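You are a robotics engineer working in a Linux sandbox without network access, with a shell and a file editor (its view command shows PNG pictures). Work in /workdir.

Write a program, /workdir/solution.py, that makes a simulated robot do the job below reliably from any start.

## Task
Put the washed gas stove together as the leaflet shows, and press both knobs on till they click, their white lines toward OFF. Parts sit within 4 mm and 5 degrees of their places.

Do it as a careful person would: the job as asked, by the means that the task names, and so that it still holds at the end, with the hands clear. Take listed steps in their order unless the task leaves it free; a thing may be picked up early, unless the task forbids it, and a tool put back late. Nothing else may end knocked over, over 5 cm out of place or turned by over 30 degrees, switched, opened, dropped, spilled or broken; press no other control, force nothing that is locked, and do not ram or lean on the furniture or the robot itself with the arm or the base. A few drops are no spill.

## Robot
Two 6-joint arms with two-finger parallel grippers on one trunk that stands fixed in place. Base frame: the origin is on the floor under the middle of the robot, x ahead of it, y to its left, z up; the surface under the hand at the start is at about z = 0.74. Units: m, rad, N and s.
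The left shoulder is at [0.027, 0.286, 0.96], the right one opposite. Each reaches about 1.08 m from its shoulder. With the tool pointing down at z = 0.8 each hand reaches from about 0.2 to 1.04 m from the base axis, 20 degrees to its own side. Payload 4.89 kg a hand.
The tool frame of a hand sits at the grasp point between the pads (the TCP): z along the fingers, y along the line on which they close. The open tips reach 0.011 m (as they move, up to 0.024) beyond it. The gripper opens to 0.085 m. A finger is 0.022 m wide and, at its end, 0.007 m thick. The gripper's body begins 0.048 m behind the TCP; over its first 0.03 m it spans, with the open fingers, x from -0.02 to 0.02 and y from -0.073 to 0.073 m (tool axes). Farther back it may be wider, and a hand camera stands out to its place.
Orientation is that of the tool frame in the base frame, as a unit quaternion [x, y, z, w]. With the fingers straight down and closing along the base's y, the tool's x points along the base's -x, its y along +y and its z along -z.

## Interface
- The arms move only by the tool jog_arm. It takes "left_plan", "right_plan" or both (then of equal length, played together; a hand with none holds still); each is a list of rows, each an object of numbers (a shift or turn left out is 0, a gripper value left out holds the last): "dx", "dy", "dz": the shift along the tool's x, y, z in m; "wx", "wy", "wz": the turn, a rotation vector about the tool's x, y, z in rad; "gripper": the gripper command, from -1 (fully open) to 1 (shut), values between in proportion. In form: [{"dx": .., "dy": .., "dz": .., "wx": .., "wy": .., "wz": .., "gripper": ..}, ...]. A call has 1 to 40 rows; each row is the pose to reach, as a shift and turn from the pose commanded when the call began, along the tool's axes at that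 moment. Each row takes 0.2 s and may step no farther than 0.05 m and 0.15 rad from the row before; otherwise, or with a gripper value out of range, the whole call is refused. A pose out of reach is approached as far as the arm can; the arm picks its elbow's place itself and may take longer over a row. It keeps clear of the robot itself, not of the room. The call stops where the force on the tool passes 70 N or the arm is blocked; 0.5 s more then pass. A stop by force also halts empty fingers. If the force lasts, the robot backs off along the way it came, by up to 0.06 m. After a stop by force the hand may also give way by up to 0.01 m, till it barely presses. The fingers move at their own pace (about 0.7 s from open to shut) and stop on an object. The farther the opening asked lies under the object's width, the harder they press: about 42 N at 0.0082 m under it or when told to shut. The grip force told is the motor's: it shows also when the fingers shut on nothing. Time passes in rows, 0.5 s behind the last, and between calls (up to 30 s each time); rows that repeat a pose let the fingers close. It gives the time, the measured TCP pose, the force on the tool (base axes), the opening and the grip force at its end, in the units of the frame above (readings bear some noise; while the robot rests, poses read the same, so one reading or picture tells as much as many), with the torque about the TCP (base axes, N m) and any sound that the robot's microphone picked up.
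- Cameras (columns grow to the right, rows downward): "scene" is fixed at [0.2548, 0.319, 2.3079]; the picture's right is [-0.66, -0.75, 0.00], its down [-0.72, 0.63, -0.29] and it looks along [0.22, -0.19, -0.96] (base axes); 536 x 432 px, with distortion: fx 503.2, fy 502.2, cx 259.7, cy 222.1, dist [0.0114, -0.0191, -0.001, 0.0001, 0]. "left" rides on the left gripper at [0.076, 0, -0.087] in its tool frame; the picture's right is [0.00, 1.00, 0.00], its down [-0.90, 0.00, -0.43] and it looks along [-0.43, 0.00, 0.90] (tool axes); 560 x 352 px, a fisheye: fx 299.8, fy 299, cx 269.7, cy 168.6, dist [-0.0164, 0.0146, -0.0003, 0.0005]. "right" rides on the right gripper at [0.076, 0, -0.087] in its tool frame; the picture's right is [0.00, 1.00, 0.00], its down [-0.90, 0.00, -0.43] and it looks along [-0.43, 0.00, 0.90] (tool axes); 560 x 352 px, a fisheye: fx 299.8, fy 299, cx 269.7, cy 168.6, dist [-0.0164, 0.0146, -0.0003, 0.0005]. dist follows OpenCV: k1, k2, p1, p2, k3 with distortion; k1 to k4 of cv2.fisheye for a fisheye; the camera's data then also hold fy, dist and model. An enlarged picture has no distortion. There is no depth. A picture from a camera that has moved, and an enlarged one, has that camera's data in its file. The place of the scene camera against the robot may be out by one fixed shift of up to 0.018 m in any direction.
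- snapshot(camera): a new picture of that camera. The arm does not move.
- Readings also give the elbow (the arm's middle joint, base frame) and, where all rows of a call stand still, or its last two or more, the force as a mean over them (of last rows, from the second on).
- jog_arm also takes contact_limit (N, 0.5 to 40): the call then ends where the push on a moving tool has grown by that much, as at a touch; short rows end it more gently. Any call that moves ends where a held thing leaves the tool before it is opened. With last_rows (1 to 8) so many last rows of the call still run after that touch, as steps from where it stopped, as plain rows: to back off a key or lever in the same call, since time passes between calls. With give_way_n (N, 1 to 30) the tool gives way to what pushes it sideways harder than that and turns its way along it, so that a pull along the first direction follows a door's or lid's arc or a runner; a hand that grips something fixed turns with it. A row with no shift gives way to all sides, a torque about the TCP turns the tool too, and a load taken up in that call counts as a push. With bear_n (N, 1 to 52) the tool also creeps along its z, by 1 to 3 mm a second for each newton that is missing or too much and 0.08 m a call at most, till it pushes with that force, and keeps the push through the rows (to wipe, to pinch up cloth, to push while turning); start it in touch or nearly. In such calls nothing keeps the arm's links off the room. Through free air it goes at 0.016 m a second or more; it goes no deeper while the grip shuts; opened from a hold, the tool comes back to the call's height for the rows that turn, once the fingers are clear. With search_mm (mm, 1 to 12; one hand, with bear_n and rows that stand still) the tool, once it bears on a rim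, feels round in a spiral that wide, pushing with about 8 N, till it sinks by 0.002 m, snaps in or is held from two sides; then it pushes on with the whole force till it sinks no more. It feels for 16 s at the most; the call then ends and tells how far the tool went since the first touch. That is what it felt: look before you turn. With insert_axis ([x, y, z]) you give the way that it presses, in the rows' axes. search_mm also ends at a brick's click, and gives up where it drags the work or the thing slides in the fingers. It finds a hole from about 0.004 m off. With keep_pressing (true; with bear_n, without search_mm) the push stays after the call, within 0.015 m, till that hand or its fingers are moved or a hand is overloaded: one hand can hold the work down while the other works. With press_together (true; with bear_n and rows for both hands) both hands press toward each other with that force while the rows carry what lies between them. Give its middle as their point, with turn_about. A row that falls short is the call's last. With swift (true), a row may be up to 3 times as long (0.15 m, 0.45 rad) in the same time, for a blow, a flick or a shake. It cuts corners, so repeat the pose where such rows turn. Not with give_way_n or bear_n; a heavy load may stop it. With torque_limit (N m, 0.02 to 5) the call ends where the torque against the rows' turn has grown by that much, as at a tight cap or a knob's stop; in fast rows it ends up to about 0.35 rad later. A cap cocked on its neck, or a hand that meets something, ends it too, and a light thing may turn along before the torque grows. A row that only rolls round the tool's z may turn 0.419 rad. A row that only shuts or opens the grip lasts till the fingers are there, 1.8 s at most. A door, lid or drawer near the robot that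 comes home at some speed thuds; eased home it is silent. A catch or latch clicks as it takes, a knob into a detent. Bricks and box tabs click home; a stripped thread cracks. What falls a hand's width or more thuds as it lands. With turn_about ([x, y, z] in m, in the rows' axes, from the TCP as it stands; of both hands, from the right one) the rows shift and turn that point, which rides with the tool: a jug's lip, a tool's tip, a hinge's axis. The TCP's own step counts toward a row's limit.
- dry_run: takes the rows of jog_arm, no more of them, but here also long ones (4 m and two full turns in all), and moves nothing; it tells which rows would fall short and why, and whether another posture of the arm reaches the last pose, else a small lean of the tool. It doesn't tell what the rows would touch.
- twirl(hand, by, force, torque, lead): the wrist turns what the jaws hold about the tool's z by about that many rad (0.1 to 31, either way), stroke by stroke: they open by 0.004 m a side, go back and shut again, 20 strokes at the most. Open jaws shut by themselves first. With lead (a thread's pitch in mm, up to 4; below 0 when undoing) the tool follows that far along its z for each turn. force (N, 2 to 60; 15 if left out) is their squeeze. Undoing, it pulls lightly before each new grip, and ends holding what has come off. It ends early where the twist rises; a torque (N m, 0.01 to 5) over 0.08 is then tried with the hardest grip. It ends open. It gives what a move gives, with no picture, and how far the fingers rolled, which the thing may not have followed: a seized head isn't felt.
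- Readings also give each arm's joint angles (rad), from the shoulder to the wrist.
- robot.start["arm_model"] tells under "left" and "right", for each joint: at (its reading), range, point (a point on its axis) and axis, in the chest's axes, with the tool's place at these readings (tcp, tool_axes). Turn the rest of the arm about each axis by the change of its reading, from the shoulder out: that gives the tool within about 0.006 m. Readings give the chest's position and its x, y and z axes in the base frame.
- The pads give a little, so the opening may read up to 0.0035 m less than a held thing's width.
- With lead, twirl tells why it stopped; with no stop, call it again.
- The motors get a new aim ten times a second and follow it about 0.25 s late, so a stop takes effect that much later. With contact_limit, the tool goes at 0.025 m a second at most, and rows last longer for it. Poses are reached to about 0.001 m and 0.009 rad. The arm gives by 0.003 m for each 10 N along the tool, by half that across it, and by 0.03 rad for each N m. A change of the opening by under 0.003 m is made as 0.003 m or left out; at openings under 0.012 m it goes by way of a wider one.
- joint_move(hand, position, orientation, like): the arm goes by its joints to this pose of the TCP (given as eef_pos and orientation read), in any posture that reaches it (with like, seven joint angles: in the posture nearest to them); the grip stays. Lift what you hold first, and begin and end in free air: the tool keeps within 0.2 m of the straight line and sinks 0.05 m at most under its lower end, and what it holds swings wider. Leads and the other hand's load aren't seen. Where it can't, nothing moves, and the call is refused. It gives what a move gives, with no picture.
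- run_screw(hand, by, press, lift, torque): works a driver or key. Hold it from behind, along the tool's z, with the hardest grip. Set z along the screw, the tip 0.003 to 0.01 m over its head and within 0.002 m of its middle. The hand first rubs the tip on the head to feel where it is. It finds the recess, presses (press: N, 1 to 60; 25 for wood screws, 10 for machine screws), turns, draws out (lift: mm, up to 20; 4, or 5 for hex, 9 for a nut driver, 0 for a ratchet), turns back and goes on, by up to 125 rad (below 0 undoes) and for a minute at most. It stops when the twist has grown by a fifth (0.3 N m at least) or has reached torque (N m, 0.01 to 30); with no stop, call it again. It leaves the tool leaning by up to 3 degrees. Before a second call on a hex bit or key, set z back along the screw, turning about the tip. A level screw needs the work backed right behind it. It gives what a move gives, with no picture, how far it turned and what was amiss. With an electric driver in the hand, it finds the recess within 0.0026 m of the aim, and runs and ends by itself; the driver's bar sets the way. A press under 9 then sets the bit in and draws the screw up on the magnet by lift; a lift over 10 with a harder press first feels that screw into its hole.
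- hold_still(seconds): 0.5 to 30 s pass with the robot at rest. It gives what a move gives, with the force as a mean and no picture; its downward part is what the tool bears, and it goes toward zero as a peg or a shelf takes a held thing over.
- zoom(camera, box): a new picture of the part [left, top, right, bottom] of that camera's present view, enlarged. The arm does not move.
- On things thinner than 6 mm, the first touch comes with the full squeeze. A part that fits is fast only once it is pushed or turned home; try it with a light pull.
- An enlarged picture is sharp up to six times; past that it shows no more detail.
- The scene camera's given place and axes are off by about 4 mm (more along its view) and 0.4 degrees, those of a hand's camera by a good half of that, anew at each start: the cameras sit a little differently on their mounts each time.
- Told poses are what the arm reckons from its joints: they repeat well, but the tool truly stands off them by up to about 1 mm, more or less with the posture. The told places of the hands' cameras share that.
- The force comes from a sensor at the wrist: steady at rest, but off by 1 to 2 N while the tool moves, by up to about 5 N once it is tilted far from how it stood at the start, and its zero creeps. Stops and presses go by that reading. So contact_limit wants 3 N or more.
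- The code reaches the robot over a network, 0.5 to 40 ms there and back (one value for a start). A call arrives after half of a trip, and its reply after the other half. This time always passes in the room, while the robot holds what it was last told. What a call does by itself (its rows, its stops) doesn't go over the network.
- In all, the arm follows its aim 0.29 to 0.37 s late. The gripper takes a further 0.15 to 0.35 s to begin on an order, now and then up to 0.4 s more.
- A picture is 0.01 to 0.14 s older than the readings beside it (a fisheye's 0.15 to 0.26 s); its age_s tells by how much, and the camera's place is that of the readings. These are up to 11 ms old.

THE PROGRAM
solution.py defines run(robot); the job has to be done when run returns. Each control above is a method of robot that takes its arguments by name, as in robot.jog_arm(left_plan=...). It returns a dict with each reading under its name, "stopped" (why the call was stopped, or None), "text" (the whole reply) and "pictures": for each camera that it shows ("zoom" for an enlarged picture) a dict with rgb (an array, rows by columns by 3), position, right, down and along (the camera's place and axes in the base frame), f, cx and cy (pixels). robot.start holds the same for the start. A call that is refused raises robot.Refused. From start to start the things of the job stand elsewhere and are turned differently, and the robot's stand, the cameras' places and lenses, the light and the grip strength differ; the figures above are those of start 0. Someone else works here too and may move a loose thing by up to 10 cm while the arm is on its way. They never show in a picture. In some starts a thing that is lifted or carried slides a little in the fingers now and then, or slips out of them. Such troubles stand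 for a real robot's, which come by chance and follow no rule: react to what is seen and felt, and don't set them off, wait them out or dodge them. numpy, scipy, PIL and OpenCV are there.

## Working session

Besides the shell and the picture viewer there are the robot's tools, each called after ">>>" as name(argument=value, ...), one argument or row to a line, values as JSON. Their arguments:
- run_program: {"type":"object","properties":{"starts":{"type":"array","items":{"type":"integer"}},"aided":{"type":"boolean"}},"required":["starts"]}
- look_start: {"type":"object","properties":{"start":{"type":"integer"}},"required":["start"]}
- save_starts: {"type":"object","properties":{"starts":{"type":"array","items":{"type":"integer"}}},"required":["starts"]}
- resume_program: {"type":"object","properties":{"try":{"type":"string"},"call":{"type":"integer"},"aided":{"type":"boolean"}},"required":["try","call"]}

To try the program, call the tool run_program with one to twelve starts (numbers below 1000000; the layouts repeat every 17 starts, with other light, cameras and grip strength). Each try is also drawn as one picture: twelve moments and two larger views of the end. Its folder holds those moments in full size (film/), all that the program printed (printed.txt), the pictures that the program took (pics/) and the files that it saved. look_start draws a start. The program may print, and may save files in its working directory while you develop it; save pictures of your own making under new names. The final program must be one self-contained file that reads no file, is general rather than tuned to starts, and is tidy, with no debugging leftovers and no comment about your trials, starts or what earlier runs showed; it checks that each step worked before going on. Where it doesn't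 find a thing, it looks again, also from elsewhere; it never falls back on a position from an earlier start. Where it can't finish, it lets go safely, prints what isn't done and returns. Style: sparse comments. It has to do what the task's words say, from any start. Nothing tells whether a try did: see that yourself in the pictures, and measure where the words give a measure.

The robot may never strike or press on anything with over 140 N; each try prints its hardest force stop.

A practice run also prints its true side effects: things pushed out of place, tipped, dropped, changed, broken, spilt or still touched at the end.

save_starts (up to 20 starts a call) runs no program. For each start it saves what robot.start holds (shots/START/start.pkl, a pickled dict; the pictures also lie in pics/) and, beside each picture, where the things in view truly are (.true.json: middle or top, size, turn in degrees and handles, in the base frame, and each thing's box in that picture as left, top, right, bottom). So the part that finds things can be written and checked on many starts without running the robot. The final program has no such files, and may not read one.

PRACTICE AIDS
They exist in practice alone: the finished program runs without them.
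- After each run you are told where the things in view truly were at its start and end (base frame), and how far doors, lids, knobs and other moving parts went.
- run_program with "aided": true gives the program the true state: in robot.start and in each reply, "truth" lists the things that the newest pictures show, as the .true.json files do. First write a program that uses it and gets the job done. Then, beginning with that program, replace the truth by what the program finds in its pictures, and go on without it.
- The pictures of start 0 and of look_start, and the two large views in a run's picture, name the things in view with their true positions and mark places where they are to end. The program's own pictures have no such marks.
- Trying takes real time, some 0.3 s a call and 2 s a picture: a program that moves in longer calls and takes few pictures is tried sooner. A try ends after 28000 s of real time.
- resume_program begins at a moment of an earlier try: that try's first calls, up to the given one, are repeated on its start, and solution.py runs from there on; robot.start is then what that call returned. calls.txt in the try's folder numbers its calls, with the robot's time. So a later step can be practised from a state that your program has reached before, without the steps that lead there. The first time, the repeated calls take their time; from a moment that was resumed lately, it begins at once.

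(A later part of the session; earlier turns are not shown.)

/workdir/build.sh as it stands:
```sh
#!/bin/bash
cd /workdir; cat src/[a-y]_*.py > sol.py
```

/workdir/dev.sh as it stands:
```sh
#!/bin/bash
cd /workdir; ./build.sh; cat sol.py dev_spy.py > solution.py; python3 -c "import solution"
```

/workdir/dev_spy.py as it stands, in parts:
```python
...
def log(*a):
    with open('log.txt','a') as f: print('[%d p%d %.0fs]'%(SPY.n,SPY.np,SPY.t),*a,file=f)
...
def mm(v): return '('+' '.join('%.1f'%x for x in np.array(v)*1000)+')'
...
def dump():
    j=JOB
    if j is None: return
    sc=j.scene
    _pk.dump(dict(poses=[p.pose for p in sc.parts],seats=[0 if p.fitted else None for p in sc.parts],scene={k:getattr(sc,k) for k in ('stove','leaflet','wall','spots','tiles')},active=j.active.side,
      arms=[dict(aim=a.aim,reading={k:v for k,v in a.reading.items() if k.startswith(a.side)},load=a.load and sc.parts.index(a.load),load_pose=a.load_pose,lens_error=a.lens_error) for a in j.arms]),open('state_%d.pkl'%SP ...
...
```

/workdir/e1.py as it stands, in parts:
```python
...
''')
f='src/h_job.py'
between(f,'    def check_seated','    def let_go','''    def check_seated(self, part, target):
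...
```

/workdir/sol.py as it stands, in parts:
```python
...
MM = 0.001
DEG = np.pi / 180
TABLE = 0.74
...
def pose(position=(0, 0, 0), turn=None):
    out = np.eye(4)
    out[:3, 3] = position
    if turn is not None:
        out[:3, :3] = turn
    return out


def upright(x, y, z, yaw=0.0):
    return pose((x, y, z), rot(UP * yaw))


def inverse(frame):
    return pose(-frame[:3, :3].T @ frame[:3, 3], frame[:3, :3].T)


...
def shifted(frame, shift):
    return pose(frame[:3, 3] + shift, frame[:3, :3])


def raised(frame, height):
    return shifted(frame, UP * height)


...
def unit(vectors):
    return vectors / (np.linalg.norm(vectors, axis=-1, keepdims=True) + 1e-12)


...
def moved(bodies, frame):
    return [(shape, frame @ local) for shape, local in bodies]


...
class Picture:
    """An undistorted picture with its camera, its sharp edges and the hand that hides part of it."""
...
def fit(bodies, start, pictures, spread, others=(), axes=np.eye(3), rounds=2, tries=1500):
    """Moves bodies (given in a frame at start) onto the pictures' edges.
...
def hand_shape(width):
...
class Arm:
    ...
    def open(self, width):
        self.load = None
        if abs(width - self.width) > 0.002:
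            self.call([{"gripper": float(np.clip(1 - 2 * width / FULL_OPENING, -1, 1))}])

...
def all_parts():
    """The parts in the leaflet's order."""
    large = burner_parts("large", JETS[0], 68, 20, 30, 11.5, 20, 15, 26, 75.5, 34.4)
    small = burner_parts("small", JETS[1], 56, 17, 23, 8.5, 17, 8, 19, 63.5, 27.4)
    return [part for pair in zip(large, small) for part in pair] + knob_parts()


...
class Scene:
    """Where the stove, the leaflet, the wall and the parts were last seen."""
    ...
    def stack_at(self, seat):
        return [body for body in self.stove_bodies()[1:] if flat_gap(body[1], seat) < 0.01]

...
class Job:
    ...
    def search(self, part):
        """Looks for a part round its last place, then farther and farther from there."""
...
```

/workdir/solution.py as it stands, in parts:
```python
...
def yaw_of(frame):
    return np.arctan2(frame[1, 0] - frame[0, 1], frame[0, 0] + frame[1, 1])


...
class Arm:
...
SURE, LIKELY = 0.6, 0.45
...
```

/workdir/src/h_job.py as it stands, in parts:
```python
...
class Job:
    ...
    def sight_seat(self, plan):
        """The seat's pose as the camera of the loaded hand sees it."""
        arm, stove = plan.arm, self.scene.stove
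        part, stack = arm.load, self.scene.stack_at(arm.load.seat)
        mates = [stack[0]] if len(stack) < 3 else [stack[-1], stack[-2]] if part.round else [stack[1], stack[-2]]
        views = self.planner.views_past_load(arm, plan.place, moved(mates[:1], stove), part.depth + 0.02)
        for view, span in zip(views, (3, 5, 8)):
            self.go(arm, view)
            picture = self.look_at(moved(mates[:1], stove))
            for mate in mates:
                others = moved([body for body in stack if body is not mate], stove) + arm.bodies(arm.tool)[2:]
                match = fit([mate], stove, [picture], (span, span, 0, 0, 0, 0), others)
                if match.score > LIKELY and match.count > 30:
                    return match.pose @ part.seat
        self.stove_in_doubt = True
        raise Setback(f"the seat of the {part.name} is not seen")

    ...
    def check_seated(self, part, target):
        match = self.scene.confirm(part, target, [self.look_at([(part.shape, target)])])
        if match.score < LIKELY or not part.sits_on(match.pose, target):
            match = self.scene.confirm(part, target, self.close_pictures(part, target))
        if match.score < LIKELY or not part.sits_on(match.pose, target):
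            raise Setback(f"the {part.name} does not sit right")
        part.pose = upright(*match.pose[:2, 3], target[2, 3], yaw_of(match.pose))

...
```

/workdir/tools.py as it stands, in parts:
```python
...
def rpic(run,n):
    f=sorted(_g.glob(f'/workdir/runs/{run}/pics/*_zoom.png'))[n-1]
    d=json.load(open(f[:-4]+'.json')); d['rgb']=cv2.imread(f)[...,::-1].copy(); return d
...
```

```bash
cd /workdir; cat > t24.py <<'EOF'
import re,glob,sys,pickle
from multiprocessing import Pool
from tools import *
from sol import *
def vec(s): return np.array([float(x) for x in s.split()])
def cam(d):
    R=np.array([d['right'],d['down'],d['along']]).T; U,_,V=np.linalg.svd(R); return pose(d['position'],U@V)
LENS=pose((0.076,0,-0.087),np.array([[0,1,0],unit(np.array([-.9,0,-.43])),unit(np.array([-.43,0,.9]))]).T)
def cases(run):
    L=open(f'runs/{run}/log.txt').read().splitlines()
    b=[l for l in L if ' begin ' in l][0]; g=re.findall(r'\(([-\d. ]+)\)',b)
    le=dict(left=vec(g[0])*MM,right=vec(g[1])*MM); st=upright(*vec(g[2])*MM,TABLE,float(g[3])*DEG)
    cur=None
    for l in L:
        p=int(re.match(r'\[\d+ p(\d+)',l).group(1))
        m=re.search(r'PICK (.*) (left|right) cost \S+/(\S+)',l)
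        if m: cur=dict(run=run,name=m.group(1),side=m.group(2),gc=m.group(3),le=le[m.group(2)],st=st)
        m=re.search(r' seat (\S+) n(\d+) \((.*?)\)',l)
        if m: cur.update(ps=p,old=vec(m.group(3)),olds=m.group(1))
        if ' load ' in l and 'pl' not in cur: cur['pl']=p
        m=re.search(r' check (\S+) n(\d+) \((.*?)\)',l)
        if m: cur['chk']=vec(m.group(3))+cur['old']; yield cur
def one(c):
    sc=Scene(); sc.stove=st=c['st']
    for part in sc.parts:
        if part.name==c['name']: break
        part.fitted=True
    d,dl=rpic(c['run'],c['ps']),rpic(c['run'],c['pl'])
    tool=cam(d)@inverse(LENS)
    load=cam(d)@inverse(cam(dl))@raised(shifted(st@part.seat,c['old']*MM),part.depth+0.007)
    w=part.grips[0].width
    pic=Picture(d,tool[:3,:3]@c['le'],[(hand_shape(w),tool)])
    stack=sc.stack_at(part.seat)
    mates = [stack[0]] if len(stack) < 3 else [stack[-1], stack[-2]] if part.round else [stack[1], stack[-2]]
    mate=mates[0]; others=moved([b for b in stack if b is not mate],st)+[(part.shape,load)]
    c['res']=[]
    for z,r in ((0,2),(1,3),(2,3)):
        m=fit([mate],st,[pic],(3,3,z,0,0,0),others,rounds=r)
        c['res'].append(np.r_[(m.pose-st)[:3,3]/MM-c['chk'],m.score,m.count])
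    c['slant']=np.arccos(unit(pic.eye-(st@part.seat)[:3,3])[2])/DEG
    return c
if __name__=='__main__':
    C=[c for r in sys.argv[1:] for c in cases(r.split('/')[1])]
    with Pool(4) as P: C=P.map(one,C)
    pickle.dump(C,open('/tmp/t24.pkl','wb'))
    np.set_printoptions(precision=2,suppress=True,linewidth=200)
    for n in [p.name for p in all_parts()]:
        R=np.array([c['res'] for c in C if c['name']==n])
        print('%-20s'%n,len(R),' | '.join('xy %.1f/%.1f z %+.1f sd %.1f sc %.2f/%.2f'%(np.hypot(*r[:,:2].T).mean(),np.hypot(*r[:,:2].T).max(),r[:,2].mean(),r[:,2].std(),r[:,3].mean(),r[:,3].min()) for r in R.transpose(1,0,2)))
    for c in C:
        if '51001' in c['run']: print('%-20s'%c['name'],'%2.0f'%c['slant'],*[r[:4] for r in c['res']])
EOF
time python3 t24.py runs/034_* runs/038_* runs/042_*
```

```text
large drip pan       11 xy 0.6/0.9 z -0.6 sd 0.5 sc 0.77/0.71 | xy 0.7/1.0 z -0.1 sd 0.2 sc 0.83/0.75 | xy 0.7/1.1 z -0.0 sd 0.2 sc 0.83/0.75
small drip pan       11 xy 0.6/1.4 z -0.5 sd 0.4 sc 0.84/0.73 | xy 0.6/1.5 z -0.0 sd 0.3 sc 0.87/0.78 | xy 0.6/1.5 z -0.0 sd 0.3 sc 0.87/0.78
large burner base    11 xy 0.6/1.7 z -0.4 sd 0.5 sc 0.81/0.53 | xy 0.5/0.9 z +0.0 sd 0.2 sc 0.85/0.76 | xy 0.5/0.9 z +0.0 sd 0.2 sc 0.85/0.76
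small burner base    11 xy 0.6/1.1 z -0.3 sd 0.4 sc 0.84/0.76 | xy 0.5/1.3 z -0.1 sd 0.2 sc 0.86/0.77 | xy 0.5/1.3 z -0.1 sd 0.2 sc 0.86/0.77
large flame ring     11 xy 0.6/1.1 z -0.4 sd 0.4 sc 0.78/0.41 | xy 0.7/1.6 z +0.0 sd 0.1 sc 0.85/0.77 | xy 0.7/1.6 z +0.0 sd 0.1 sc 0.85/0.77
small flame ring     11 xy 0.6/1.4 z -0.2 sd 0.3 sc 0.79/0.70 | xy 0.5/1.5 z +0.1 sd 0.3 sc 0.85/0.77 | xy 0.5/1.5 z +0.1 sd 0.3 sc 0.85/0.77
large burner cap     11 xy 1.0/3.4 z -0.9 sd 0.5 sc 0.84/0.39 | xy 0.9/2.3 z -0.5 sd 0.3 sc 0.93/0.77 | xy 0.9/2.3 z -0.5 sd 0.3 sc 0.93/0.77
small burner cap     12 xy 0.7/1.5 z -0.9 sd 0.4 sc 0.82/0.72 | xy 0.8/1.6 z -0.7 sd 0.2 sc 0.87/0.73 | xy 0.8/1.6 z -0.7 sd 0.2 sc 0.87/0.73
large pan support    11 xy 0.8/1.6 z -0.1 sd 0.4 sc 0.67/0.47 | xy 1.0/2.4 z +0.6 sd 0.3 sc 0.75/0.66 | xy 1.0/2.5 z +0.6 sd 0.3 sc 0.75/0.66
small pan support    11 xy 0.9/1.4 z -0.1 sd 0.4 sc 0.74/0.56 | xy 0.8/1.4 z +0.4 sd 0.2 sc 0.81/0.67 | xy 0.8/1.4 z +0.4 sd 0.2 sc 0.81/0.67
large burner's knob  11 xy 0.4/0.6 z -0.0 sd 0.5 sc 0.74/0.66 | xy 0.4/0.7 z +0.2 sd 0.3 sc 0.75/0.66 | xy 0.4/0.7 z +0.2 sd 0.3 sc 0.75/0.66
small burner's knob  11 xy 0.3/0.6 z -0.2 sd 0.4 sc 0.76/0.67 | xy 0.3/0.5 z +0.1 sd 0.2 sc 0.79/0.67 | xy 0.3/0.5 z +0.1 sd 0.2 sc 0.79/0.67
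large drip pan       47 [ 0.88 -0.08 -1.8   0.72] [-0.69 -0.75 -0.12  0.89] [-0.75 -0.77 -0.06  0.9 ]
small drip pan       27 [1.37 0.25 0.6  0.86] [1.5  0.26 0.32 0.87] [1.51 0.26 0.31 0.87]
large burner base    33 [ 1.05 -1.28 -1.8   0.53] [ 0.27 -0.9  -0.21  0.76] [ 0.26 -0.89 -0.19  0.76]
small burner base    18 [1.1  0.24 0.7  0.79] [1.24 0.27 0.15 0.84] [1.24 0.27 0.15 0.84]
large flame ring     28 [-0.98  0.37 -1.5   0.41] [-1.46  0.55  0.23  0.82] [-1.46  0.55  0.23  0.82]
small flame ring     11 [1.38 0.28 0.3  0.86] [1.43 0.29 0.09 0.88] [1.43 0.29 0.09 0.88]
large burner cap     35 [ 1.74 -2.96 -2.    0.39] [ 0.77 -2.13 -0.04  0.77] [ 0.76 -2.12 -0.03  0.77]
small burner cap     20 [0.05 0.9  0.1  0.76] [ 0.27  0.96 -0.6   0.88] [ 0.27  0.96 -0.6   0.88]
large pan support    32 [-1.11 -0.08 -1.1   0.49] [-2.24  0.98  1.23  0.66] [-2.25  0.98  1.25  0.66]
small pan support    11 [0.22 1.41 0.8  0.88] [0.23 1.41 0.61 0.89] [0.23 1.41 0.6  0.89]
large burner's knob  14 [ 0.14 -0.36 -0.9   0.74] [ 0.14 -0.13 -0.02  0.8 ] [ 0.14 -0.13 -0.    0.8 ]
small burner's knob  17 [-0.16  0.14  1.    0.74] [-0.16  0.3   0.43  0.78] [-0.16  0.3   0.42  0.78]
real	1m23.902s
user	2m39.371s
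sys	0m3.090s
```

```bash
cd /workdir; python3 - <<'EOF'
import pickle,numpy as np
C=pickle.load(open('/tmp/t24.pkl','rb'))
print(sorted((round(c['res'][2][4]),c['name']) for c in C)[:8])
p='src/h_job.py'; s=open(p).read()
for old,new in (("""(span, span, 0, 0, 0, 0), others)
                if match.score > LIKELY and match.count > 30:""","""(span, span, 2, 0, 0, 0), others, rounds=3)
                if match.score > LIKELY and match.count > 80:"""),
 ("upright(*match.pose[:2, 3], target[2, 3], yaw_of(match.pose))","upright(*match.pose[:2, 3], TABLE + part.seat[2, 3], yaw_of(match.pose))")):
    assert s.count(old)==1; s=s.replace(old,new)
open(p,'w').write(s)
EOF
grep -h " seat " runs/*/log.txt | sed 's/.* seat \S* n\([0-9]*\).*/\1/' | sort -n | head -20 | tr '\n' ' '
cat > dev_lens.py <<'EOF'

_cal=Arm.calibrate
def _c(arm):
    good=_cal(arm)
    if good:
        r=np.random.default_rng(int(abs(arm.lens_error.sum())*1e7))
        e=r.choice([-1,1],3)*np.array([0.7,0.7,2.0])*MM
        arm.lens_error=arm.lens_error+e; log('LENS',arm.side,mm(e))
    return good
Arm.calibrate=_c
EOF
./dev.sh; cat dev_lens.py >> solution.py; python3 -c "import solution"
```

```text
[(220, 'small burner cap'), (223, 'large drip pan'), (229, 'small drip pan'), (321, "large burner's knob"), (323, 'small pan support'), (326, 'small burner base'), (330, 'small pan support'), (330, 'small pan support')]
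56 66 147 219 224 227 228 233 316 317 318 320 321 321 322 322 322 323 324 324 
```

>>> run_program(
  starts=[51001,85005,119007,238016,1030,1033],
  aided=true,
)

```text
start 51001: the program ran to its end; ended at 634 s after 318 calls; force stops 0; side effects: none; picture: runs/043_start51001/film.png
truly, at the start (base frame, m): gas stove middle [0.734, -0.067, 0.783], turned -176.0 degrees; large drip pan middle [0.588, 0.332, 0.748], turned -110.0 degrees; large burner base middle [0.561, 0.523, 0.753], turned 177.0 degrees; large flame ring middle [0.755, 0.342, 0.749], turned 149.0 degrees; large burner cap middle [0.838, 0.453, 0.748], turned 149.0 degrees; large pan support middle [0.895, 0.319, 0.771], turned -89.0 degrees; small drip pan middle [0.563, -0.34, 0.748], turned 82.0 degrees; small burner base middle [0.766, -0.395, 0.753], turned 117.0 degrees; small flame ring middle [0.548, -0.602, 0.749], turned 66.0 degrees; small burner cap middle [0.67, -0.272, 0.748], turned -10.0 degrees; small pan support middle [0.926, -0.365, 0.771], turned 103.0 degrees; stove knob middle [0.796, 0.553, 0.754], turned -22.0 degrees; stove knob middle [0.844, -0.559, 0.754], turned 45.0 degrees
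truly, at the end (base frame, m): gas stove middle [0.734, -0.067, 0.783], turned -176.0 degrees; large drip pan middle [0.853, -0.078, 0.816], turned 178.0 degrees; large burner base middle [0.853, -0.078, 0.825], turned 121.0 degrees; large flame ring middle [0.853, -0.078, 0.84], turned 123.0 degrees; large burner cap middle [0.853, -0.078, 0.85], turned 140.0 degrees; large pan support middle [0.853, -0.078, 0.84], turned -176.0 degrees; small drip pan middle [0.618, -0.094, 0.816], turned 102.0 degrees; small burner base middle [0.617, -0.094, 0.825], turned 151.0 degrees; small flame ring middle [0.617, -0.094, 0.84], turned 115.0 degrees; small burner cap middle [0.617, -0.095, 0.85], turned -37.0 degrees; small pan support middle [0.618, -0.094, 0.84], turned -177.0 degrees; stove knob middle [0.778, 0.045, 0.825], turned -176.0 degrees; stove knob middle [0.675, 0.038, 0.825], turned -177.0 degrees
The stove is put together.

start 85005: the program ran to its end; ended at 751 s after 363 calls; force stops 0; side effects: none; picture: runs/043_start85005/film.png
truly, at the start (base frame, m): gas stove middle [0.773, 0.071, 0.783], turned 6.0 degrees; large drip pan middle [0.675, 0.422, 0.748], turned -101.0 degrees; large burner base middle [0.738, 0.679, 0.753], turned 71.0 degrees; large flame ring middle [0.85, 0.544, 0.749], turned -2.0 degrees; large burner cap middle [0.596, 0.549, 0.748], turned 96.0 degrees; large pan support middle [0.854, 0.394, 0.771], turned -90.0 degrees; small drip pan middle [0.68, -0.293, 0.748], turned -47.0 degrees; small burner base middle [0.553, -0.362, 0.753], turned 97.0 degrees; small flame ring middle [0.902, -0.495, 0.749], turned -9.0 degrees; small burner cap middle [0.9, -0.152, 0.748], turned 54.0 degrees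; small pan support middle [0.939, -0.329, 0.771], turned 27.0 degrees; stove knob middle [0.693, 0.589, 0.754], turned 57.0 degrees; stove knob middle [0.579, -0.551, 0.754], turned 10.0 degrees
truly, at the end (base frame, m): gas stove middle [0.773, 0.071, 0.783], turned 6.0 degrees; large drip pan middle [0.654, 0.078, 0.816], turned -139.0 degrees; large burner base middle [0.655, 0.078, 0.825], turned 18.0 degrees; large flame ring middle [0.654, 0.078, 0.84], turned -40.0 degrees; large burner cap middle [0.654, 0.078, 0.85], turned 42.0 degrees; large pan support middle [0.654, 0.078, 0.84], turned -174.0 degrees; small drip pan middle [0.89, 0.101, 0.816], turned 55.0 degrees; small burner base middle [0.889, 0.102, 0.825], turned 133.0 degrees; small flame ring middle [0.889, 0.102, 0.84], turned 27.0 degrees; small burner cap middle [0.889, 0.102, 0.85], turned 57.0 degrees; small pan support middle [0.89, 0.101, 0.84], turned 96.0 degrees; stove knob middle [0.733, -0.043, 0.825], turned 6.0 degrees; stove knob middle [0.836, -0.033, 0.825], turned 5.0 degrees
The stove is put together.

start 119007: the program ran to its end; ended at 807 s after 383 calls; force stops 0; side effects: none; picture: runs/043_start119007/film.png
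truly, at the start (base frame, m): gas stove middle [0.729, 0.09, 0.783], turned 1.0 degrees; large drip pan middle [0.548, 0.354, 0.748], turned 28.0 degrees; large burner base middle [0.65, 0.553, 0.753], turned -44.0 degrees; large flame ring middle [0.859, 0.601, 0.749], turned 20.0 degrees; large burner cap middle [0.742, 0.541, 0.748], turned 73.0 degrees; large pan support middle [0.904, 0.357, 0.771], turned 81.0 degrees; small drip pan middle [0.588, -0.447, 0.748], turned -80.0 degrees; small burner base middle [0.635, -0.597, 0.753], turned 116.0 degrees; small flame ring middle [0.661, -0.28, 0.749], turned -46.0 degrees; small burner cap middle [0.752, -0.406, 0.748], turned -29.0 degrees; small pan support middle [0.887, -0.283, 0.771], turned -71.0 degrees; stove knob middle [0.71, 0.318, 0.754], turned 30.0 degrees; stove knob middle [0.961, -0.459, 0.754], turned -60.0 degrees
truly, at the end (base frame, m): gas stove middle [0.729, 0.09, 0.783], turned 1.0 degrees; large drip pan middle [0.611, 0.106, 0.816], turned -16.0 degrees; large burner base middle [0.611, 0.107, 0.825], turned -89.0 degrees; large flame ring middle [0.612, 0.106, 0.84], turned -105.0 degrees; large burner cap middle [0.612, 0.106, 0.85], turned 42.0 degrees; large pan support middle [0.611, 0.106, 0.84], turned 1.0 degrees; small drip pan middle [0.847, 0.111, 0.816], turned -82.0 degrees; small burner base middle [0.847, 0.111, 0.825], turned 177.0 degrees; small flame ring middle [0.848, 0.111, 0.84], turned -14.0 degrees; small burner cap middle [0.848, 0.111, 0.85], turned 19.0 degrees; small pan support middle [0.847, 0.111, 0.84], turned 1.0 degrees; stove knob middle [0.679, -0.02, 0.825], turned 1.0 degrees; stove knob middle [0.783, -0.019, 0.825], turned 2.0 degrees
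The stove is put together.

start 238016: the program ran to its end; ended at 623 s after 328 calls; force stops 0; side effects: none; picture: runs/043_start238016/film.png
truly, at the start (base frame, m): gas stove middle [0.769, 0.022, 0.783], turned 0.0 degrees; large drip pan middle [0.665, 0.398, 0.748], turned -171.0 degrees; large burner base middle [0.702, 0.623, 0.753], turned -53.0 degrees; large flame ring middle [0.976, 0.591, 0.749], turned 3.0 degrees; large burner cap middle [0.748, 0.255, 0.748], turned 76.0 degrees; large pan support middle [0.91, 0.424, 0.771], turned -120.0 degrees; small drip pan middle [0.62, -0.32, 0.748], turned 6.0 degrees; small burner base middle [0.87, -0.495, 0.753], turned 146.0 degrees; small flame ring middle [1.011, -0.189, 0.749], turned 94.0 degrees; small burner cap middle [0.776, -0.485, 0.748], turned -13.0 degrees; small pan support middle [0.771, -0.238, 0.771], turned -179.0 degrees; stove knob middle [0.847, 0.278, 0.754], turned 113.0 degrees; stove knob middle [0.977, -0.382, 0.754], turned 11.0 degrees
truly, at the end (base frame, m): gas stove middle [0.769, 0.022, 0.783], turned 0.0 degrees; large drip pan middle [0.652, 0.042, 0.816], turned 160.0 degrees; large burner base middle [0.652, 0.042, 0.825], turned -98.0 degrees; large flame ring middle [0.652, 0.043, 0.84], turned -28.0 degrees; large burner cap middle [0.652, 0.043, 0.85], turned 62.0 degrees; large pan support middle [0.653, 0.042, 0.84], turned 180.0 degrees; small drip pan middle [0.887, 0.04, 0.816], turned -8.0 degrees; small burner base middle [0.887, 0.04, 0.825], turned -168.0 degrees; small flame ring middle [0.888, 0.04, 0.84], turned 63.0 degrees; small burner cap middle [0.888, 0.04, 0.85], turned 33.0 degrees; small pan support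 middle [0.888, 0.04, 0.84], turned -1.0 degrees; stove knob middle [0.717, -0.087, 0.825], turned 0.0 degrees; stove knob middle [0.821, -0.087, 0.825], turned -1.0 degrees
The stove is put together.

start 1030: the program ran to its end; ended at 657 s after 340 calls; force stops 0; side effects: none; picture: runs/043_start1030/film.png
truly, at the start (base frame, m): gas stove middle [0.781, 0.009, 0.783], turned -90.0 degrees; large drip pan middle [0.622, 0.384, 0.748], turned -86.0 degrees; large burner base middle [0.641, 0.524, 0.753], turned 62.0 degrees; large flame ring middle [0.986, 0.361, 0.749], turned 135.0 degrees; large burner cap middle [0.965, 0.459, 0.748], turned 2.0 degrees; large pan support middle [0.83, 0.405, 0.771], turned -172.0 degrees; small drip pan middle [0.684, -0.336, 0.748], turned 179.0 degrees; small burner base middle [0.615, -0.449, 0.753], turned 118.0 degrees; small flame ring middle [0.884, -0.47, 0.749], turned 150.0 degrees; small burner cap middle [0.802, -0.535, 0.748], turned 33.0 degrees; small pan support middle [0.908, -0.317, 0.771], turned 85.0 degrees; stove knob middle [0.751, 0.583, 0.754], turned 3.0 degrees; stove knob middle [0.898, -0.564, 0.754], turned -47.0 degrees
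truly, at the end (base frame, m): gas stove middle [0.781, 0.009, 0.783], turned -90.0 degrees; large drip pan middle [0.799, 0.127, 0.816], turned -101.0 degrees; large burner base middle [0.798, 0.127, 0.825], turned 17.0 degrees; large flame ring middle [0.799, 0.127, 0.84], turned 120.0 degrees; large burner cap middle [0.8, 0.128, 0.85], turned -26.0 degrees; large pan support middle [0.799, 0.129, 0.84], turned 90.0 degrees; small drip pan middle [0.801, -0.109, 0.816], turned -168.0 degrees; small burner base middle [0.801, -0.109, 0.825], turned 150.0 degrees; small flame ring middle [0.801, -0.109, 0.84], turned -179.0 degrees; small burner cap middle [0.802, -0.108, 0.85], turned 64.0 degrees; small pan support middle [0.801, -0.109, 0.84], turned -180.0 degrees; stove knob middle [0.671, 0.06, 0.825], turned -89.0 degrees; stove knob middle [0.672, -0.044, 0.825], turned -89.0 degrees
The stove is put together.

start 1033: the program ran to its end; ended at 665 s after 343 calls; force stops 0; side effects: none; picture: runs/043_start1033/film.png
truly, at the start (base frame, m): gas stove middle [0.535, 0.067, 0.783], turned -87.0 degrees; large drip pan middle [0.565, 0.5, 0.748], turned -108.0 degrees; large burner base middle [0.427, 0.692, 0.753], turned -6.0 degrees; large flame ring middle [0.668, 0.665, 0.749], turned -71.0 degrees; large burner cap middle [0.531, 0.661, 0.748], turned 152.0 degrees; large pan support middle [0.797, 0.478, 0.771], turned 3.0 degrees; small drip pan middle [0.503, -0.43, 0.748], turned 109.0 degrees; small burner base middle [0.656, -0.465, 0.753], turned -115.0 degrees; small flame ring middle [0.483, -0.265, 0.749], turned 51.0 degrees; small burner cap middle [0.668, -0.377, 0.748], turned 158.0 degrees; small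 pan support middle [0.82, -0.219, 0.771], turned 0.0 degrees; stove knob middle [0.934, 0.51, 0.754], turned -99.0 degrees; stove knob middle [0.735, -0.386, 0.754], turned 106.0 degrees
truly, at the end (base frame, m): gas stove middle [0.535, 0.067, 0.783], turned -87.0 degrees; large drip pan middle [0.548, 0.187, 0.816], turned -145.0 degrees; large burner base middle [0.547, 0.186, 0.825], turned -79.0 degrees; large flame ring middle [0.547, 0.186, 0.84], turned -115.0 degrees; large burner cap middle [0.547, 0.186, 0.85], turned 94.0 degrees; large pan support middle [0.548, 0.187, 0.84], turned -88.0 degrees; small drip pan middle [0.56, -0.049, 0.816], turned 141.0 degrees; small burner base middle [0.561, -0.049, 0.825], turned -85.0 degrees; small flame ring middle [0.561, -0.049, 0.84], turned 68.0 degrees; small burner cap middle [0.561, -0.05, 0.85], turned -172.0 degrees; small pan support middle [0.561, -0.049, 0.84], turned 3.0 degrees; stove knob middle [0.423, 0.113, 0.825], turned -87.0 degrees; stove knob middle [0.429, 0.01, 0.825], turned -87.0 degrees
The stove is put together.
```

```bash
cd /workdir; cp sol.py solution.py; for d in runs/043_*; do echo == $d loads $(grep -c " load " $d/log.txt) spirals $(grep -c "STOP stopped in row 8" $d/log.txt); grep -E "LENS|begin|!!|FOUND|END" $d/log.txt | cut -c1-150; grep " check " $d/log.txt | sed 's/.*err([^ ]* [^ ]* \([^)]*\)).*/\1/' | tr '\n' ' '; echo; done
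```

```text
== runs/043_start1030 loads 12 spirals 0
[4 p1 9s] LENS left (0.7 -0.7 -2.0)
[7 p2 13s] LENS right (-0.7 0.7 -2.0)
[34 p19 47s] begin ['(-0.7 -1.4 0.5)', '(-1.7 1.0 -3.2)'] stove (781.0 8.4) (-89.6) leaf (1151.7 19.0) wall -0.799 missing [] cpu 44
[334 p81 641s] FOUND large burner's knob (670.3 59.8 826.9) tilt 0 err(-0.7 -0.2 1.9) tilt 0.1/0 dyaw -0.9
[340 p83 657s] END cpu 99
2.5 1.8 2.5 1.9 2.0 1.6 2.8 2.4 1.9 0.6 1.1 0.5 
== runs/043_start1033 loads 12 spirals 0
[4 p1 10s] LENS left (-0.7 -0.7 -2.0)
[7 p2 14s] LENS right (0.7 0.7 -2.0)
[34 p19 49s] begin ['(-5.1 -0.3 3.7)', '(1.3 -2.7 -1.1)'] stove (536.4 65.2) (-87.2) leaf (967.9 79.7) wall -0.697 missing [] cpu 43
[45 p20 98s] !! pick_up Setback missed the large drip pan lastfit 0.67
[55 p24 139s] FOUND large drip pan (514.4 537.3 748.0) tilt 0 err(0.4 -0.7 0.0) tilt 0.0/0
[343 p84 665s] END cpu 96
2.7 2.4 2.2 2.3 2.0 2.3 2.7 3.1 0.9 1.4 0.8 1.0 
== runs/043_start119007 loads 12 spirals 0
[4 p1 10s] LENS left (-0.7 0.7 2.0)
[7 p2 14s] LENS right (0.7 0.7 2.0)
[34 p19 49s] begin ['(2.5 3.2 1.5)', '(-3.5 1.0 3.5)'] stove (729.4 92.9) (1.2) leaf (1094.5 29.7) wall -0.794 missing [] cpu 41
[125 p36 245s] !! go Setback the large flame ring slipped out of the fingers lastfit 0.87
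[135 p40 290s] FOUND large flame ring (798.9 356.9 747.3) tilt 180 err(-60.1 -246.1 -1.7) tilt 179.9/0
[157 p44 370s] FOUND large flame ring (591.9 486.4 749.0) tilt 0 err(-0.1 0.4 0.0) tilt 0.0/0
[317 p73 663s] !! go Setback the small burner's knob slipped out of the fingers lastfit 0.81
[327 p77 709s] FOUND small burner's knob (902.3 -284.8 754.0) tilt 0 err(-0.7 0.2 0.0) tilt 0.0/0 dyaw -1.1
[383 p93 807s] END cpu 177
-1.7 -1.5 -1.6 -2.1 -1.8 -1.8 -1.2 -1.7 -2.6 -2.9 -3.1 -3.4 
== runs/043_start238016 loads 12 spirals 1
[4 p1 9s] LENS left (-0.7 -0.7 -2.0)
[7 p2 13s] LENS right (0.7 0.7 2.0)
[39 p21 89s] begin ['(-2.1 -4.1 -1.3)', '(1.7 -1.0 -0.3)'] stove (770.9 21.8) (-0.4) leaf (1158.3 58.8) wall -0.746 missing [] cpu 41
[328 p81 623s] END cpu 67
2.3 0.0 2.2 -0.1 2.4 -0.5 2.9 -0.0 1.3 -0.4 1.2 -1.2 
== runs/043_start51001 loads 12 spirals 0
[4 p1 9s] LENS left (0.7 -0.7 -2.0)
[7 p2 14s] LENS right (-0.7 -0.7 2.0)
[34 p19 48s] begin ['(-0.6 -2.2 1.8)', '(0.4 0.6 1.6)'] stove (735.0 -69.4) (-176.3) leaf (1106.9 -61.8) wall -0.797 missing [] cpu 43
[317 p83 629s] FOUND small burner's knob (674.2 38.1 827.0) tilt 1 err(-0.8 0.1 2.0) tilt 1.0/0 dyaw 0.1
[318 p83 634s] END cpu 98
3.5 -2.4 2.9 -2.0 3.0 -2.3 3.7 -2.1 2.1 -3.1 2.2 -3.6 
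== runs/043_start85005 loads 12 spirals 0
[4 p1 9s] LENS left (-0.7 0.7 2.0)
[7 p2 13s] LENS right (0.7 -0.7 -2.0)
[34 p19 47s] begin ['(0.1 1.0 0.8)', '(0.1 -1.4 3.4)'] stove (772.7 73.9) (5.9) leaf (1150.2 12.0) wall -0.749 missing [] cpu 46
[61 p24 127s] !! go Setback the small drip pan slipped out of the fingers lastfit 0.71
[71 p28 166s] FOUND small drip pan (677.6 -295.2 748.0) tilt 0 err(-1.4 -2.2 0.0) tilt 0.0/0
[271 p65 539s] !! go Setback the large burner's knob slipped out of the fingers lastfit 0.78
[281 p69 584s] FOUND large burner's knob (803.6 332.6 754.0) tilt 0 err(0.6 0.6 0.0) tilt 0.0/0 dyaw 0.1
[363 p89 751s] END cpu 134
-2.4 2.6 -2.5 1.7 -2.1 1.4 -1.6 2.0 -3.3 0.9 -3.9 0.5 
```

```bash
cd /workdir; ./build.sh; cp sol.py solution.py; cp sol.py bak/final_candidate_3.py; diff bak/final_candidate_2.py solution.py; awk 'length>120' solution.py | wc -l; cat > t25.py <<'EOF'
import glob,json,sys,numpy as np
for run in sys.argv[1:]:
    F=sorted(glob.glob(run+'/pics/*_zoom.json'))[19:]
    P=np.array([json.load(open(f))['position'] for f in F])
    rep=[k+21 for k in range(len(P)-1) if np.linalg.norm(P[k]-P[k+1])<0.008]
    high=[k+20 for k in range(len(P)-1) if P[k,2]>1.065 and P[k+1,2]>1.04 and k<len(P)-12 and not (k and P[k-1,2]>1.065)]
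    print(run,len(F)+19,'repeats',rep,'searches',high)
EOF
python3 t25.py runs/03[5-7]_* runs/04[01]_*
```

```text
1685,1686c1685,1686
<                 match = fit([mate], stove, [picture], (span, span, 0, 0, 0, 0), others)
<                 if match.score > LIKELY and match.count > 30:
---
>                 match = fit([mate], stove, [picture], (span, span, 2, 0, 0, 0), others, rounds=3)
>                 if match.score > LIKELY and match.count > 80:
1738c1738
<         part.pose = upright(*match.pose[:2, 3], target[2, 3], yaw_of(match.pose))
---
>         part.pose = upright(*match.pose[:2, 3], TABLE + part.seat[2, 3], yaw_of(match.pose))
0
runs/035_start1020 86 repeats [] searches []
runs/035_start1021 79 repeats [] searches []
runs/035_start1022 84 repeats [] searches [45]
runs/035_start1023 84 repeats [] searches [33]
runs/035_start1024 81 repeats [] searches []
runs/035_start1025 84 repeats [] searches [53]
runs/036_start1026 102 repeats [] searches [33, 37, 41, 54, 75]
runs/036_start1027 107 repeats [] searches [25, 38, 42, 46, 59, 64]
runs/036_start1028 101 repeats [] searches [65, 70, 74, 76, 78, 82]
runs/036_start1029 86 repeats [] searches [43]
runs/036_start1030 79 repeats [] searches []
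runs/036_start1031 79 repeats [] searches []
runs/037_start1032 79 repeats [] searches []
runs/037_start1033 84 repeats [] searches [33]
runs/037_start1034 84 repeats [] searches [33]
runs/037_start1035 97 repeats [] searches [21, 38, 42, 46]
runs/037_start1036 81 repeats [] searches []
runs/040_start102006 79 repeats [] searches []
runs/040_start119007 89 repeats [] searches [25, 50]
runs/040_start136008 89 repeats [] searches [45, 62]
runs/040_start51001 109 repeats [23, 24, 25, 26, 51, 52, 53, 54, 55, 63, 64, 65, 66, 67, 75, 76] searches [56, 68]
runs/040_start68002 84 repeats [] searches [37]
runs/040_start85005 84 repeats [] searches []
runs/041_start153009 81 repeats [] searches []
runs/041_start170012 79 repeats [] searches []
runs/041_start187013 84 repeats [] searches [57]
runs/041_start204014 89 repeats [] searches [41, 62]
runs/041_start221015 89 repeats [] searches [49]
runs/041_start238016 96 repeats [65] searches [31]
```

>>> run_program(
  starts=[340000,357001,374002,391003,408004,425005],
)

```text
start 340000: the program ran to its end; ended at 937 s after 429 calls; force stops 0; side effects: none; picture: runs/044_start340000/film.png
truly, at the start (base frame, m): gas stove middle [0.667, 0.026, 0.783], turned -87.0 degrees; large drip pan middle [0.592, 0.352, 0.748], turned -90.0 degrees; large burner base middle [0.541, 0.496, 0.753], turned -100.0 degrees; large flame ring middle [0.761, 0.599, 0.749], turned -50.0 degrees; large burner cap middle [0.989, 0.478, 0.748], turned 75.0 degrees; large pan support middle [0.788, 0.369, 0.771], turned -101.0 degrees; small drip pan middle [0.605, -0.349, 0.748], turned -163.0 degrees; small burner base middle [0.631, -0.543, 0.753], turned 177.0 degrees; small flame ring middle [0.769, -0.471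, 0.749], turned 113.0 degrees; small burner cap middle [0.502, -0.481, 0.748], turned -47.0 degrees; small pan support middle [0.8, -0.358, 0.771], turned -92.0 degrees; stove knob middle [0.887, 0.617, 0.754], turned -29.0 degrees; stove knob middle [0.943, -0.348, 0.754], turned 105.0 degrees
truly, at the end (base frame, m): gas stove middle [0.667, 0.026, 0.783], turned -87.0 degrees; large drip pan middle [0.679, 0.145, 0.816], turned -99.0 degrees; large burner base middle [0.68, 0.145, 0.825], turned -143.0 degrees; large flame ring middle [0.68, 0.145, 0.84], turned -155.0 degrees; large burner cap middle [0.68, 0.144, 0.85], turned 138.0 degrees; large pan support middle [0.68, 0.145, 0.84], turned -87.0 degrees; small drip pan middle [0.691, -0.091, 0.816], turned -144.0 degrees; small burner base middle [0.691, -0.091, 0.825], turned -135.0 degrees; small flame ring middle [0.691, -0.091, 0.84], turned 161.0 degrees; small burner cap middle [0.692, -0.091, 0.85], turned 1.0 degrees; small pan support middle [0.692, -0.091, 0.84], turned 3.0 degrees; stove knob middle [0.555, 0.073, 0.825], turned -88.0 degrees; stove knob middle [0.56, -0.031, 0.825], turned -87.0 degrees
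The stove is put together.

start 357001: the program ran to its end; ended at 930 s after 453 calls; force stops 0; side effects: none; picture: runs/044_start357001/film.png
truly, at the start (base frame, m): gas stove middle [0.734, -0.067, 0.783], turned -176.0 degrees; large drip pan middle [0.588, 0.332, 0.748], turned -110.0 degrees; large burner base middle [0.561, 0.523, 0.753], turned 177.0 degrees; large flame ring middle [0.755, 0.342, 0.749], turned 149.0 degrees; large burner cap middle [0.838, 0.453, 0.748], turned 149.0 degrees; large pan support middle [0.895, 0.319, 0.771], turned -89.0 degrees; small drip pan middle [0.563, -0.34, 0.748], turned 82.0 degrees; small burner base middle [0.766, -0.395, 0.753], turned 117.0 degrees; small flame ring middle [0.548, -0.602, 0.749], turned 66.0 degrees; small burner cap middle [0.67, -0.272, 0.748], turned -10.0 degrees; small pan support middle [0.926, -0.365, 0.771], turned 103.0 degrees; stove knob middle [0.796, 0.553, 0.754], turned -22.0 degrees; stove knob middle [0.844, -0.559, 0.754], turned 45.0 degrees
truly, at the end (base frame, m): gas stove middle [0.734, -0.067, 0.783], turned -176.0 degrees; large drip pan middle [0.852, -0.078, 0.816], turned -170.0 degrees; large burner base middle [0.853, -0.078, 0.825], turned 116.0 degrees; large flame ring middle [0.852, -0.078, 0.84], turned 123.0 degrees; large burner cap middle [0.851, -0.078, 0.85], turned 140.0 degrees; large pan support middle [0.853, -0.077, 0.84], turned -176.0 degrees; small drip pan middle [0.617, -0.094, 0.816], turned 102.0 degrees; small burner base middle [0.617, -0.094, 0.825], turned 152.0 degrees; small flame ring middle [0.616, -0.094, 0.84], turned 121.0 degrees; small burner cap middle [0.616, -0.093, 0.85], turned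 167.0 degrees; small pan support middle [0.617, -0.094, 0.84], turned -176.0 degrees; stove knob middle [0.778, 0.045, 0.825], turned -176.0 degrees; stove knob middle [0.675, 0.038, 0.825], turned -176.0 degrees
The stove is put together.

start 374002: the program ran to its end; ended at 805 s after 211 calls; force stops 0; side effects: burner base small on the floor; picture: runs/044_start374002/film.png
truly, at the start (base frame, m): gas stove middle [0.578, 0.122, 0.783], turned -92.0 degrees; large drip pan middle [0.535, 0.469, 0.748], turned -88.0 degrees; large burner base middle [0.435, 0.64, 0.753], turned -93.0 degrees; large flame ring middle [0.751, 0.636, 0.749], turned -149.0 degrees; large burner cap middle [0.556, 0.714, 0.748], turned -117.0 degrees; large pan support middle [0.708, 0.458, 0.771], turned -86.0 degrees; small drip pan middle [0.634, -0.266, 0.748], turned -66.0 degrees; small burner base middle [0.43, -0.494, 0.753], turned 26.0 degrees; small flame ring middle [0.749, -0.303, 0.749], turned -100.0 degrees; small burner cap middle [0.844, -0.351, 0.748], turned -99.0 degrees; small pan support middle [0.851, -0.177, 0.771], turned -75.0 degrees; stove knob middle [0.529, 0.637, 0.754], turned 57.0 degrees; stove knob middle [0.692, -0.459, 0.754], turned 120.0 degrees; leaflet middle [0.954, 0.185, 0.873], turned -96.0 degrees
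truly, at the end (base frame, m): gas stove middle [0.578, 0.122, 0.783], turned -92.0 degrees; large drip pan middle [0.601, 0.239, 0.816], turned -106.0 degrees; large burner base middle [0.6, 0.24, 0.825], turned -140.0 degrees; large flame ring middle [0.751, 0.636, 0.749], turned -149.0 degrees; large burner cap middle [0.556, 0.714, 0.748], turned -117.0 degrees; large pan support middle [0.708, 0.458, 0.771], turned -86.0 degrees; small drip pan middle [0.593, 0.003, 0.816], turned -36.0 degrees; small flame ring middle [0.749, -0.303, 0.749], turned -100.0 degrees; small burner cap middle [0.844, -0.351, 0.748], turned -99.0 degrees; small pan support middle [0.851, -0.177, 0.771], turned -75.0 degrees; stove knob middle [0.529, 0.637, 0.754], turned 57.0 degrees; stove knob middle [0.692, -0.459, 0.754], turned 120.0 degrees
Stopped: the small burner base was not found.
Not fitted: small burner base, large flame ring, small flame ring, large burner cap, small burner cap, large pan support, small pan support, large burner's knob, small burner's knob.

start 391003: the program ran to its end; ended at 620 s after 326 calls; force stops 0; side effects: none; picture: runs/044_start391003/film.png
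truly, at the start (base frame, m): gas stove middle [0.729, 0.095, 0.783], turned -86.0 degrees; large drip pan middle [0.692, 0.554, 0.748], turned -170.0 degrees; large burner base middle [0.54, 0.544, 0.753], turned 36.0 degrees; large flame ring middle [0.624, 0.706, 0.749], turned -6.0 degrees; large burner cap middle [0.793, 0.736, 0.748], turned -117.0 degrees; large pan support middle [0.891, 0.493, 0.771], turned -100.0 degrees; small drip pan middle [0.538, -0.251, 0.748], turned -87.0 degrees; small burner base middle [0.489, -0.416, 0.753], turned 47.0 degrees; small flame ring middle [0.722, -0.295, 0.749], turned 124.0 degrees; small burner cap middle [0.683, -0.217, 0.748], turned 62.0 degrees; small pan support middle [0.867, -0.354, 0.771], turned 179.0 degrees; stove knob middle [0.919, 0.644, 0.754], turned 45.0 degrees; stove knob middle [0.857, -0.223, 0.754], turned -101.0 degrees
truly, at the end (base frame, m): gas stove middle [0.729, 0.095, 0.783], turned -86.0 degrees; large drip pan middle [0.74, 0.214, 0.816], turned 170.0 degrees; large burner base middle [0.74, 0.214, 0.825], turned -5.0 degrees; large flame ring middle [0.74, 0.213, 0.84], turned -59.0 degrees; large burner cap middle [0.741, 0.213, 0.85], turned -158.0 degrees; large pan support middle [0.74, 0.214, 0.84], turned -176.0 degrees; small drip pan middle [0.756, -0.021, 0.816], turned -68.0 degrees; small burner base middle [0.756, -0.021, 0.825], turned 84.0 degrees; small flame ring middle [0.756, -0.021, 0.84], turned 143.0 degrees; small burner cap middle [0.756, -0.02, 0.85], turned 34.0 degrees; small pan support middle [0.756, -0.02, 0.84], turned -86.0 degrees; stove knob middle [0.617, 0.14, 0.825], turned -87.0 degrees; stove knob middle [0.624, 0.036, 0.825], turned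 -86.0 degrees
The stove is put together.

start 408004: the program ran to its end; ended at 619 s after 336 calls; force stops 0; side effects: none; picture: runs/044_start408004/film.png
truly, at the start (base frame, m): gas stove middle [0.642, 0.01, 0.783], turned -90.0 degrees; large drip pan middle [0.582, 0.343, 0.748], turned 90.0 degrees; large burner base middle [0.492, 0.49, 0.753], turned -172.0 degrees; large flame ring middle [0.608, 0.576, 0.749], turned 93.0 degrees; large burner cap middle [0.854, 0.507, 0.748], turned 92.0 degrees; large pan support middle [0.754, 0.374, 0.771], turned 97.0 degrees; small drip pan middle [0.545, -0.326, 0.748], turned -52.0 degrees; small burner base middle [0.469, -0.513, 0.753], turned -177.0 degrees; small flame ring middle [0.681, -0.539, 0.749], turned 108.0 degrees; small burner cap middle [0.732, -0.282, 0.748], turned -154.0 degrees; small pan support middle [0.893, -0.34, 0.771], turned 176.0 degrees; stove knob middle [0.832, 0.188, 0.754], turned -166.0 degrees; stove knob middle [0.594, -0.535, 0.754], turned -68.0 degrees
truly, at the end (base frame, m): gas stove middle [0.642, 0.01, 0.783], turned -90.0 degrees; large drip pan middle [0.66, 0.128, 0.816], turned 78.0 degrees; large burner base middle [0.66, 0.128, 0.825], turned 143.0 degrees; large flame ring middle [0.66, 0.127, 0.84], turned 48.0 degrees; large burner cap middle [0.66, 0.127, 0.85], turned 63.0 degrees; large pan support middle [0.66, 0.128, 0.84], turned 0.0 degrees; small drip pan middle [0.66, -0.108, 0.816], turned -37.0 degrees; small burner base middle [0.66, -0.108, 0.825], turned -134.0 degrees; small flame ring middle [0.66, -0.108, 0.84], turned 152.0 degrees; small burner cap middle [0.66, -0.108, 0.85], turned -80.0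 degrees; small pan support middle [0.661, -0.108, 0.84], turned -180.0 degrees; stove knob middle [0.532, 0.062, 0.825], turned -90.0 degrees; stove knob middle [0.532, -0.042, 0.825], turned -90.0 degrees
The stove is put together.

start 425005: the program ran to its end; ended at 614 s after 335 calls; force stops 0; side effects: none; picture: runs/044_start425005/film.png
truly, at the start (base frame, m): gas stove middle [0.773, 0.071, 0.783], turned 6.0 degrees; large drip pan middle [0.675, 0.422, 0.748], turned -101.0 degrees; large burner base middle [0.738, 0.679, 0.753], turned 71.0 degrees; large flame ring middle [0.85, 0.544, 0.749], turned -2.0 degrees; large burner cap middle [0.596, 0.549, 0.748], turned 96.0 degrees; large pan support middle [0.854, 0.394, 0.771], turned -90.0 degrees; small drip pan middle [0.68, -0.293, 0.748], turned -47.0 degrees; small burner base middle [0.553, -0.362, 0.753], turned 97.0 degrees; small flame ring middle [0.902, -0.495, 0.749], turned -9.0 degrees; small burner cap middle [0.9, -0.152, 0.748], turned 54.0 degrees; small pan support middle [0.939, -0.329, 0.771], turned 27.0 degrees; stove knob middle [0.693, 0.589, 0.754], turned 57.0 degrees; stove knob middle [0.579, -0.551, 0.754], turned 10.0 degrees
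truly, at the end (base frame, m): gas stove middle [0.773, 0.071, 0.783], turned 6.0 degrees; large drip pan middle [0.654, 0.077, 0.816], turned -139.0 degrees; large burner base middle [0.654, 0.077, 0.825], turned 18.0 degrees; large flame ring middle [0.655, 0.077, 0.84], turned -39.0 degrees; large burner cap middle [0.655, 0.077, 0.85], turned 42.0 degrees; large pan support middle [0.655, 0.077, 0.84], turned -174.0 degrees; small drip pan middle [0.889, 0.102, 0.816], turned -87.0 degrees; small burner base middle [0.888, 0.101, 0.825], turned 129.0 degrees; small flame ring middle [0.888, 0.101, 0.84], turned 28.0 degrees; small burner cap middle [0.887, 0.101, 0.85], turned 57.0 degrees; small pan support middle [0.889, 0.102, 0.84], turned 96.0 degrees; stove knob middle [0.733, -0.043, 0.825], turned 6.0 degrees; stove knob middle [0.836, -0.033, 0.825], turned 6.0 degrees
The stove is put together.
```

```bash
cd /workdir && cmp solution.py sol.py && cmp sol.py bak/final_candidate_3.py && wc -l sol.py && ls runs/044_start374002 && cat runs/044_start374002/printed.txt && wc -l runs/044_start374002/calls.txt && ls runs/044_start374002/pics | wc -l
```

```text
1867 sol.py
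calls.txt
film
film.png
pics
printed.txt
solution.py
Stopped: the small burner base was not found.
Not fitted: small burner base, large flame ring, small flame ring, large burner cap, small burner cap, large pan support, small pan support, large burner's knob, small burner's knob.
211 runs/044_start374002/calls.txt
166
```

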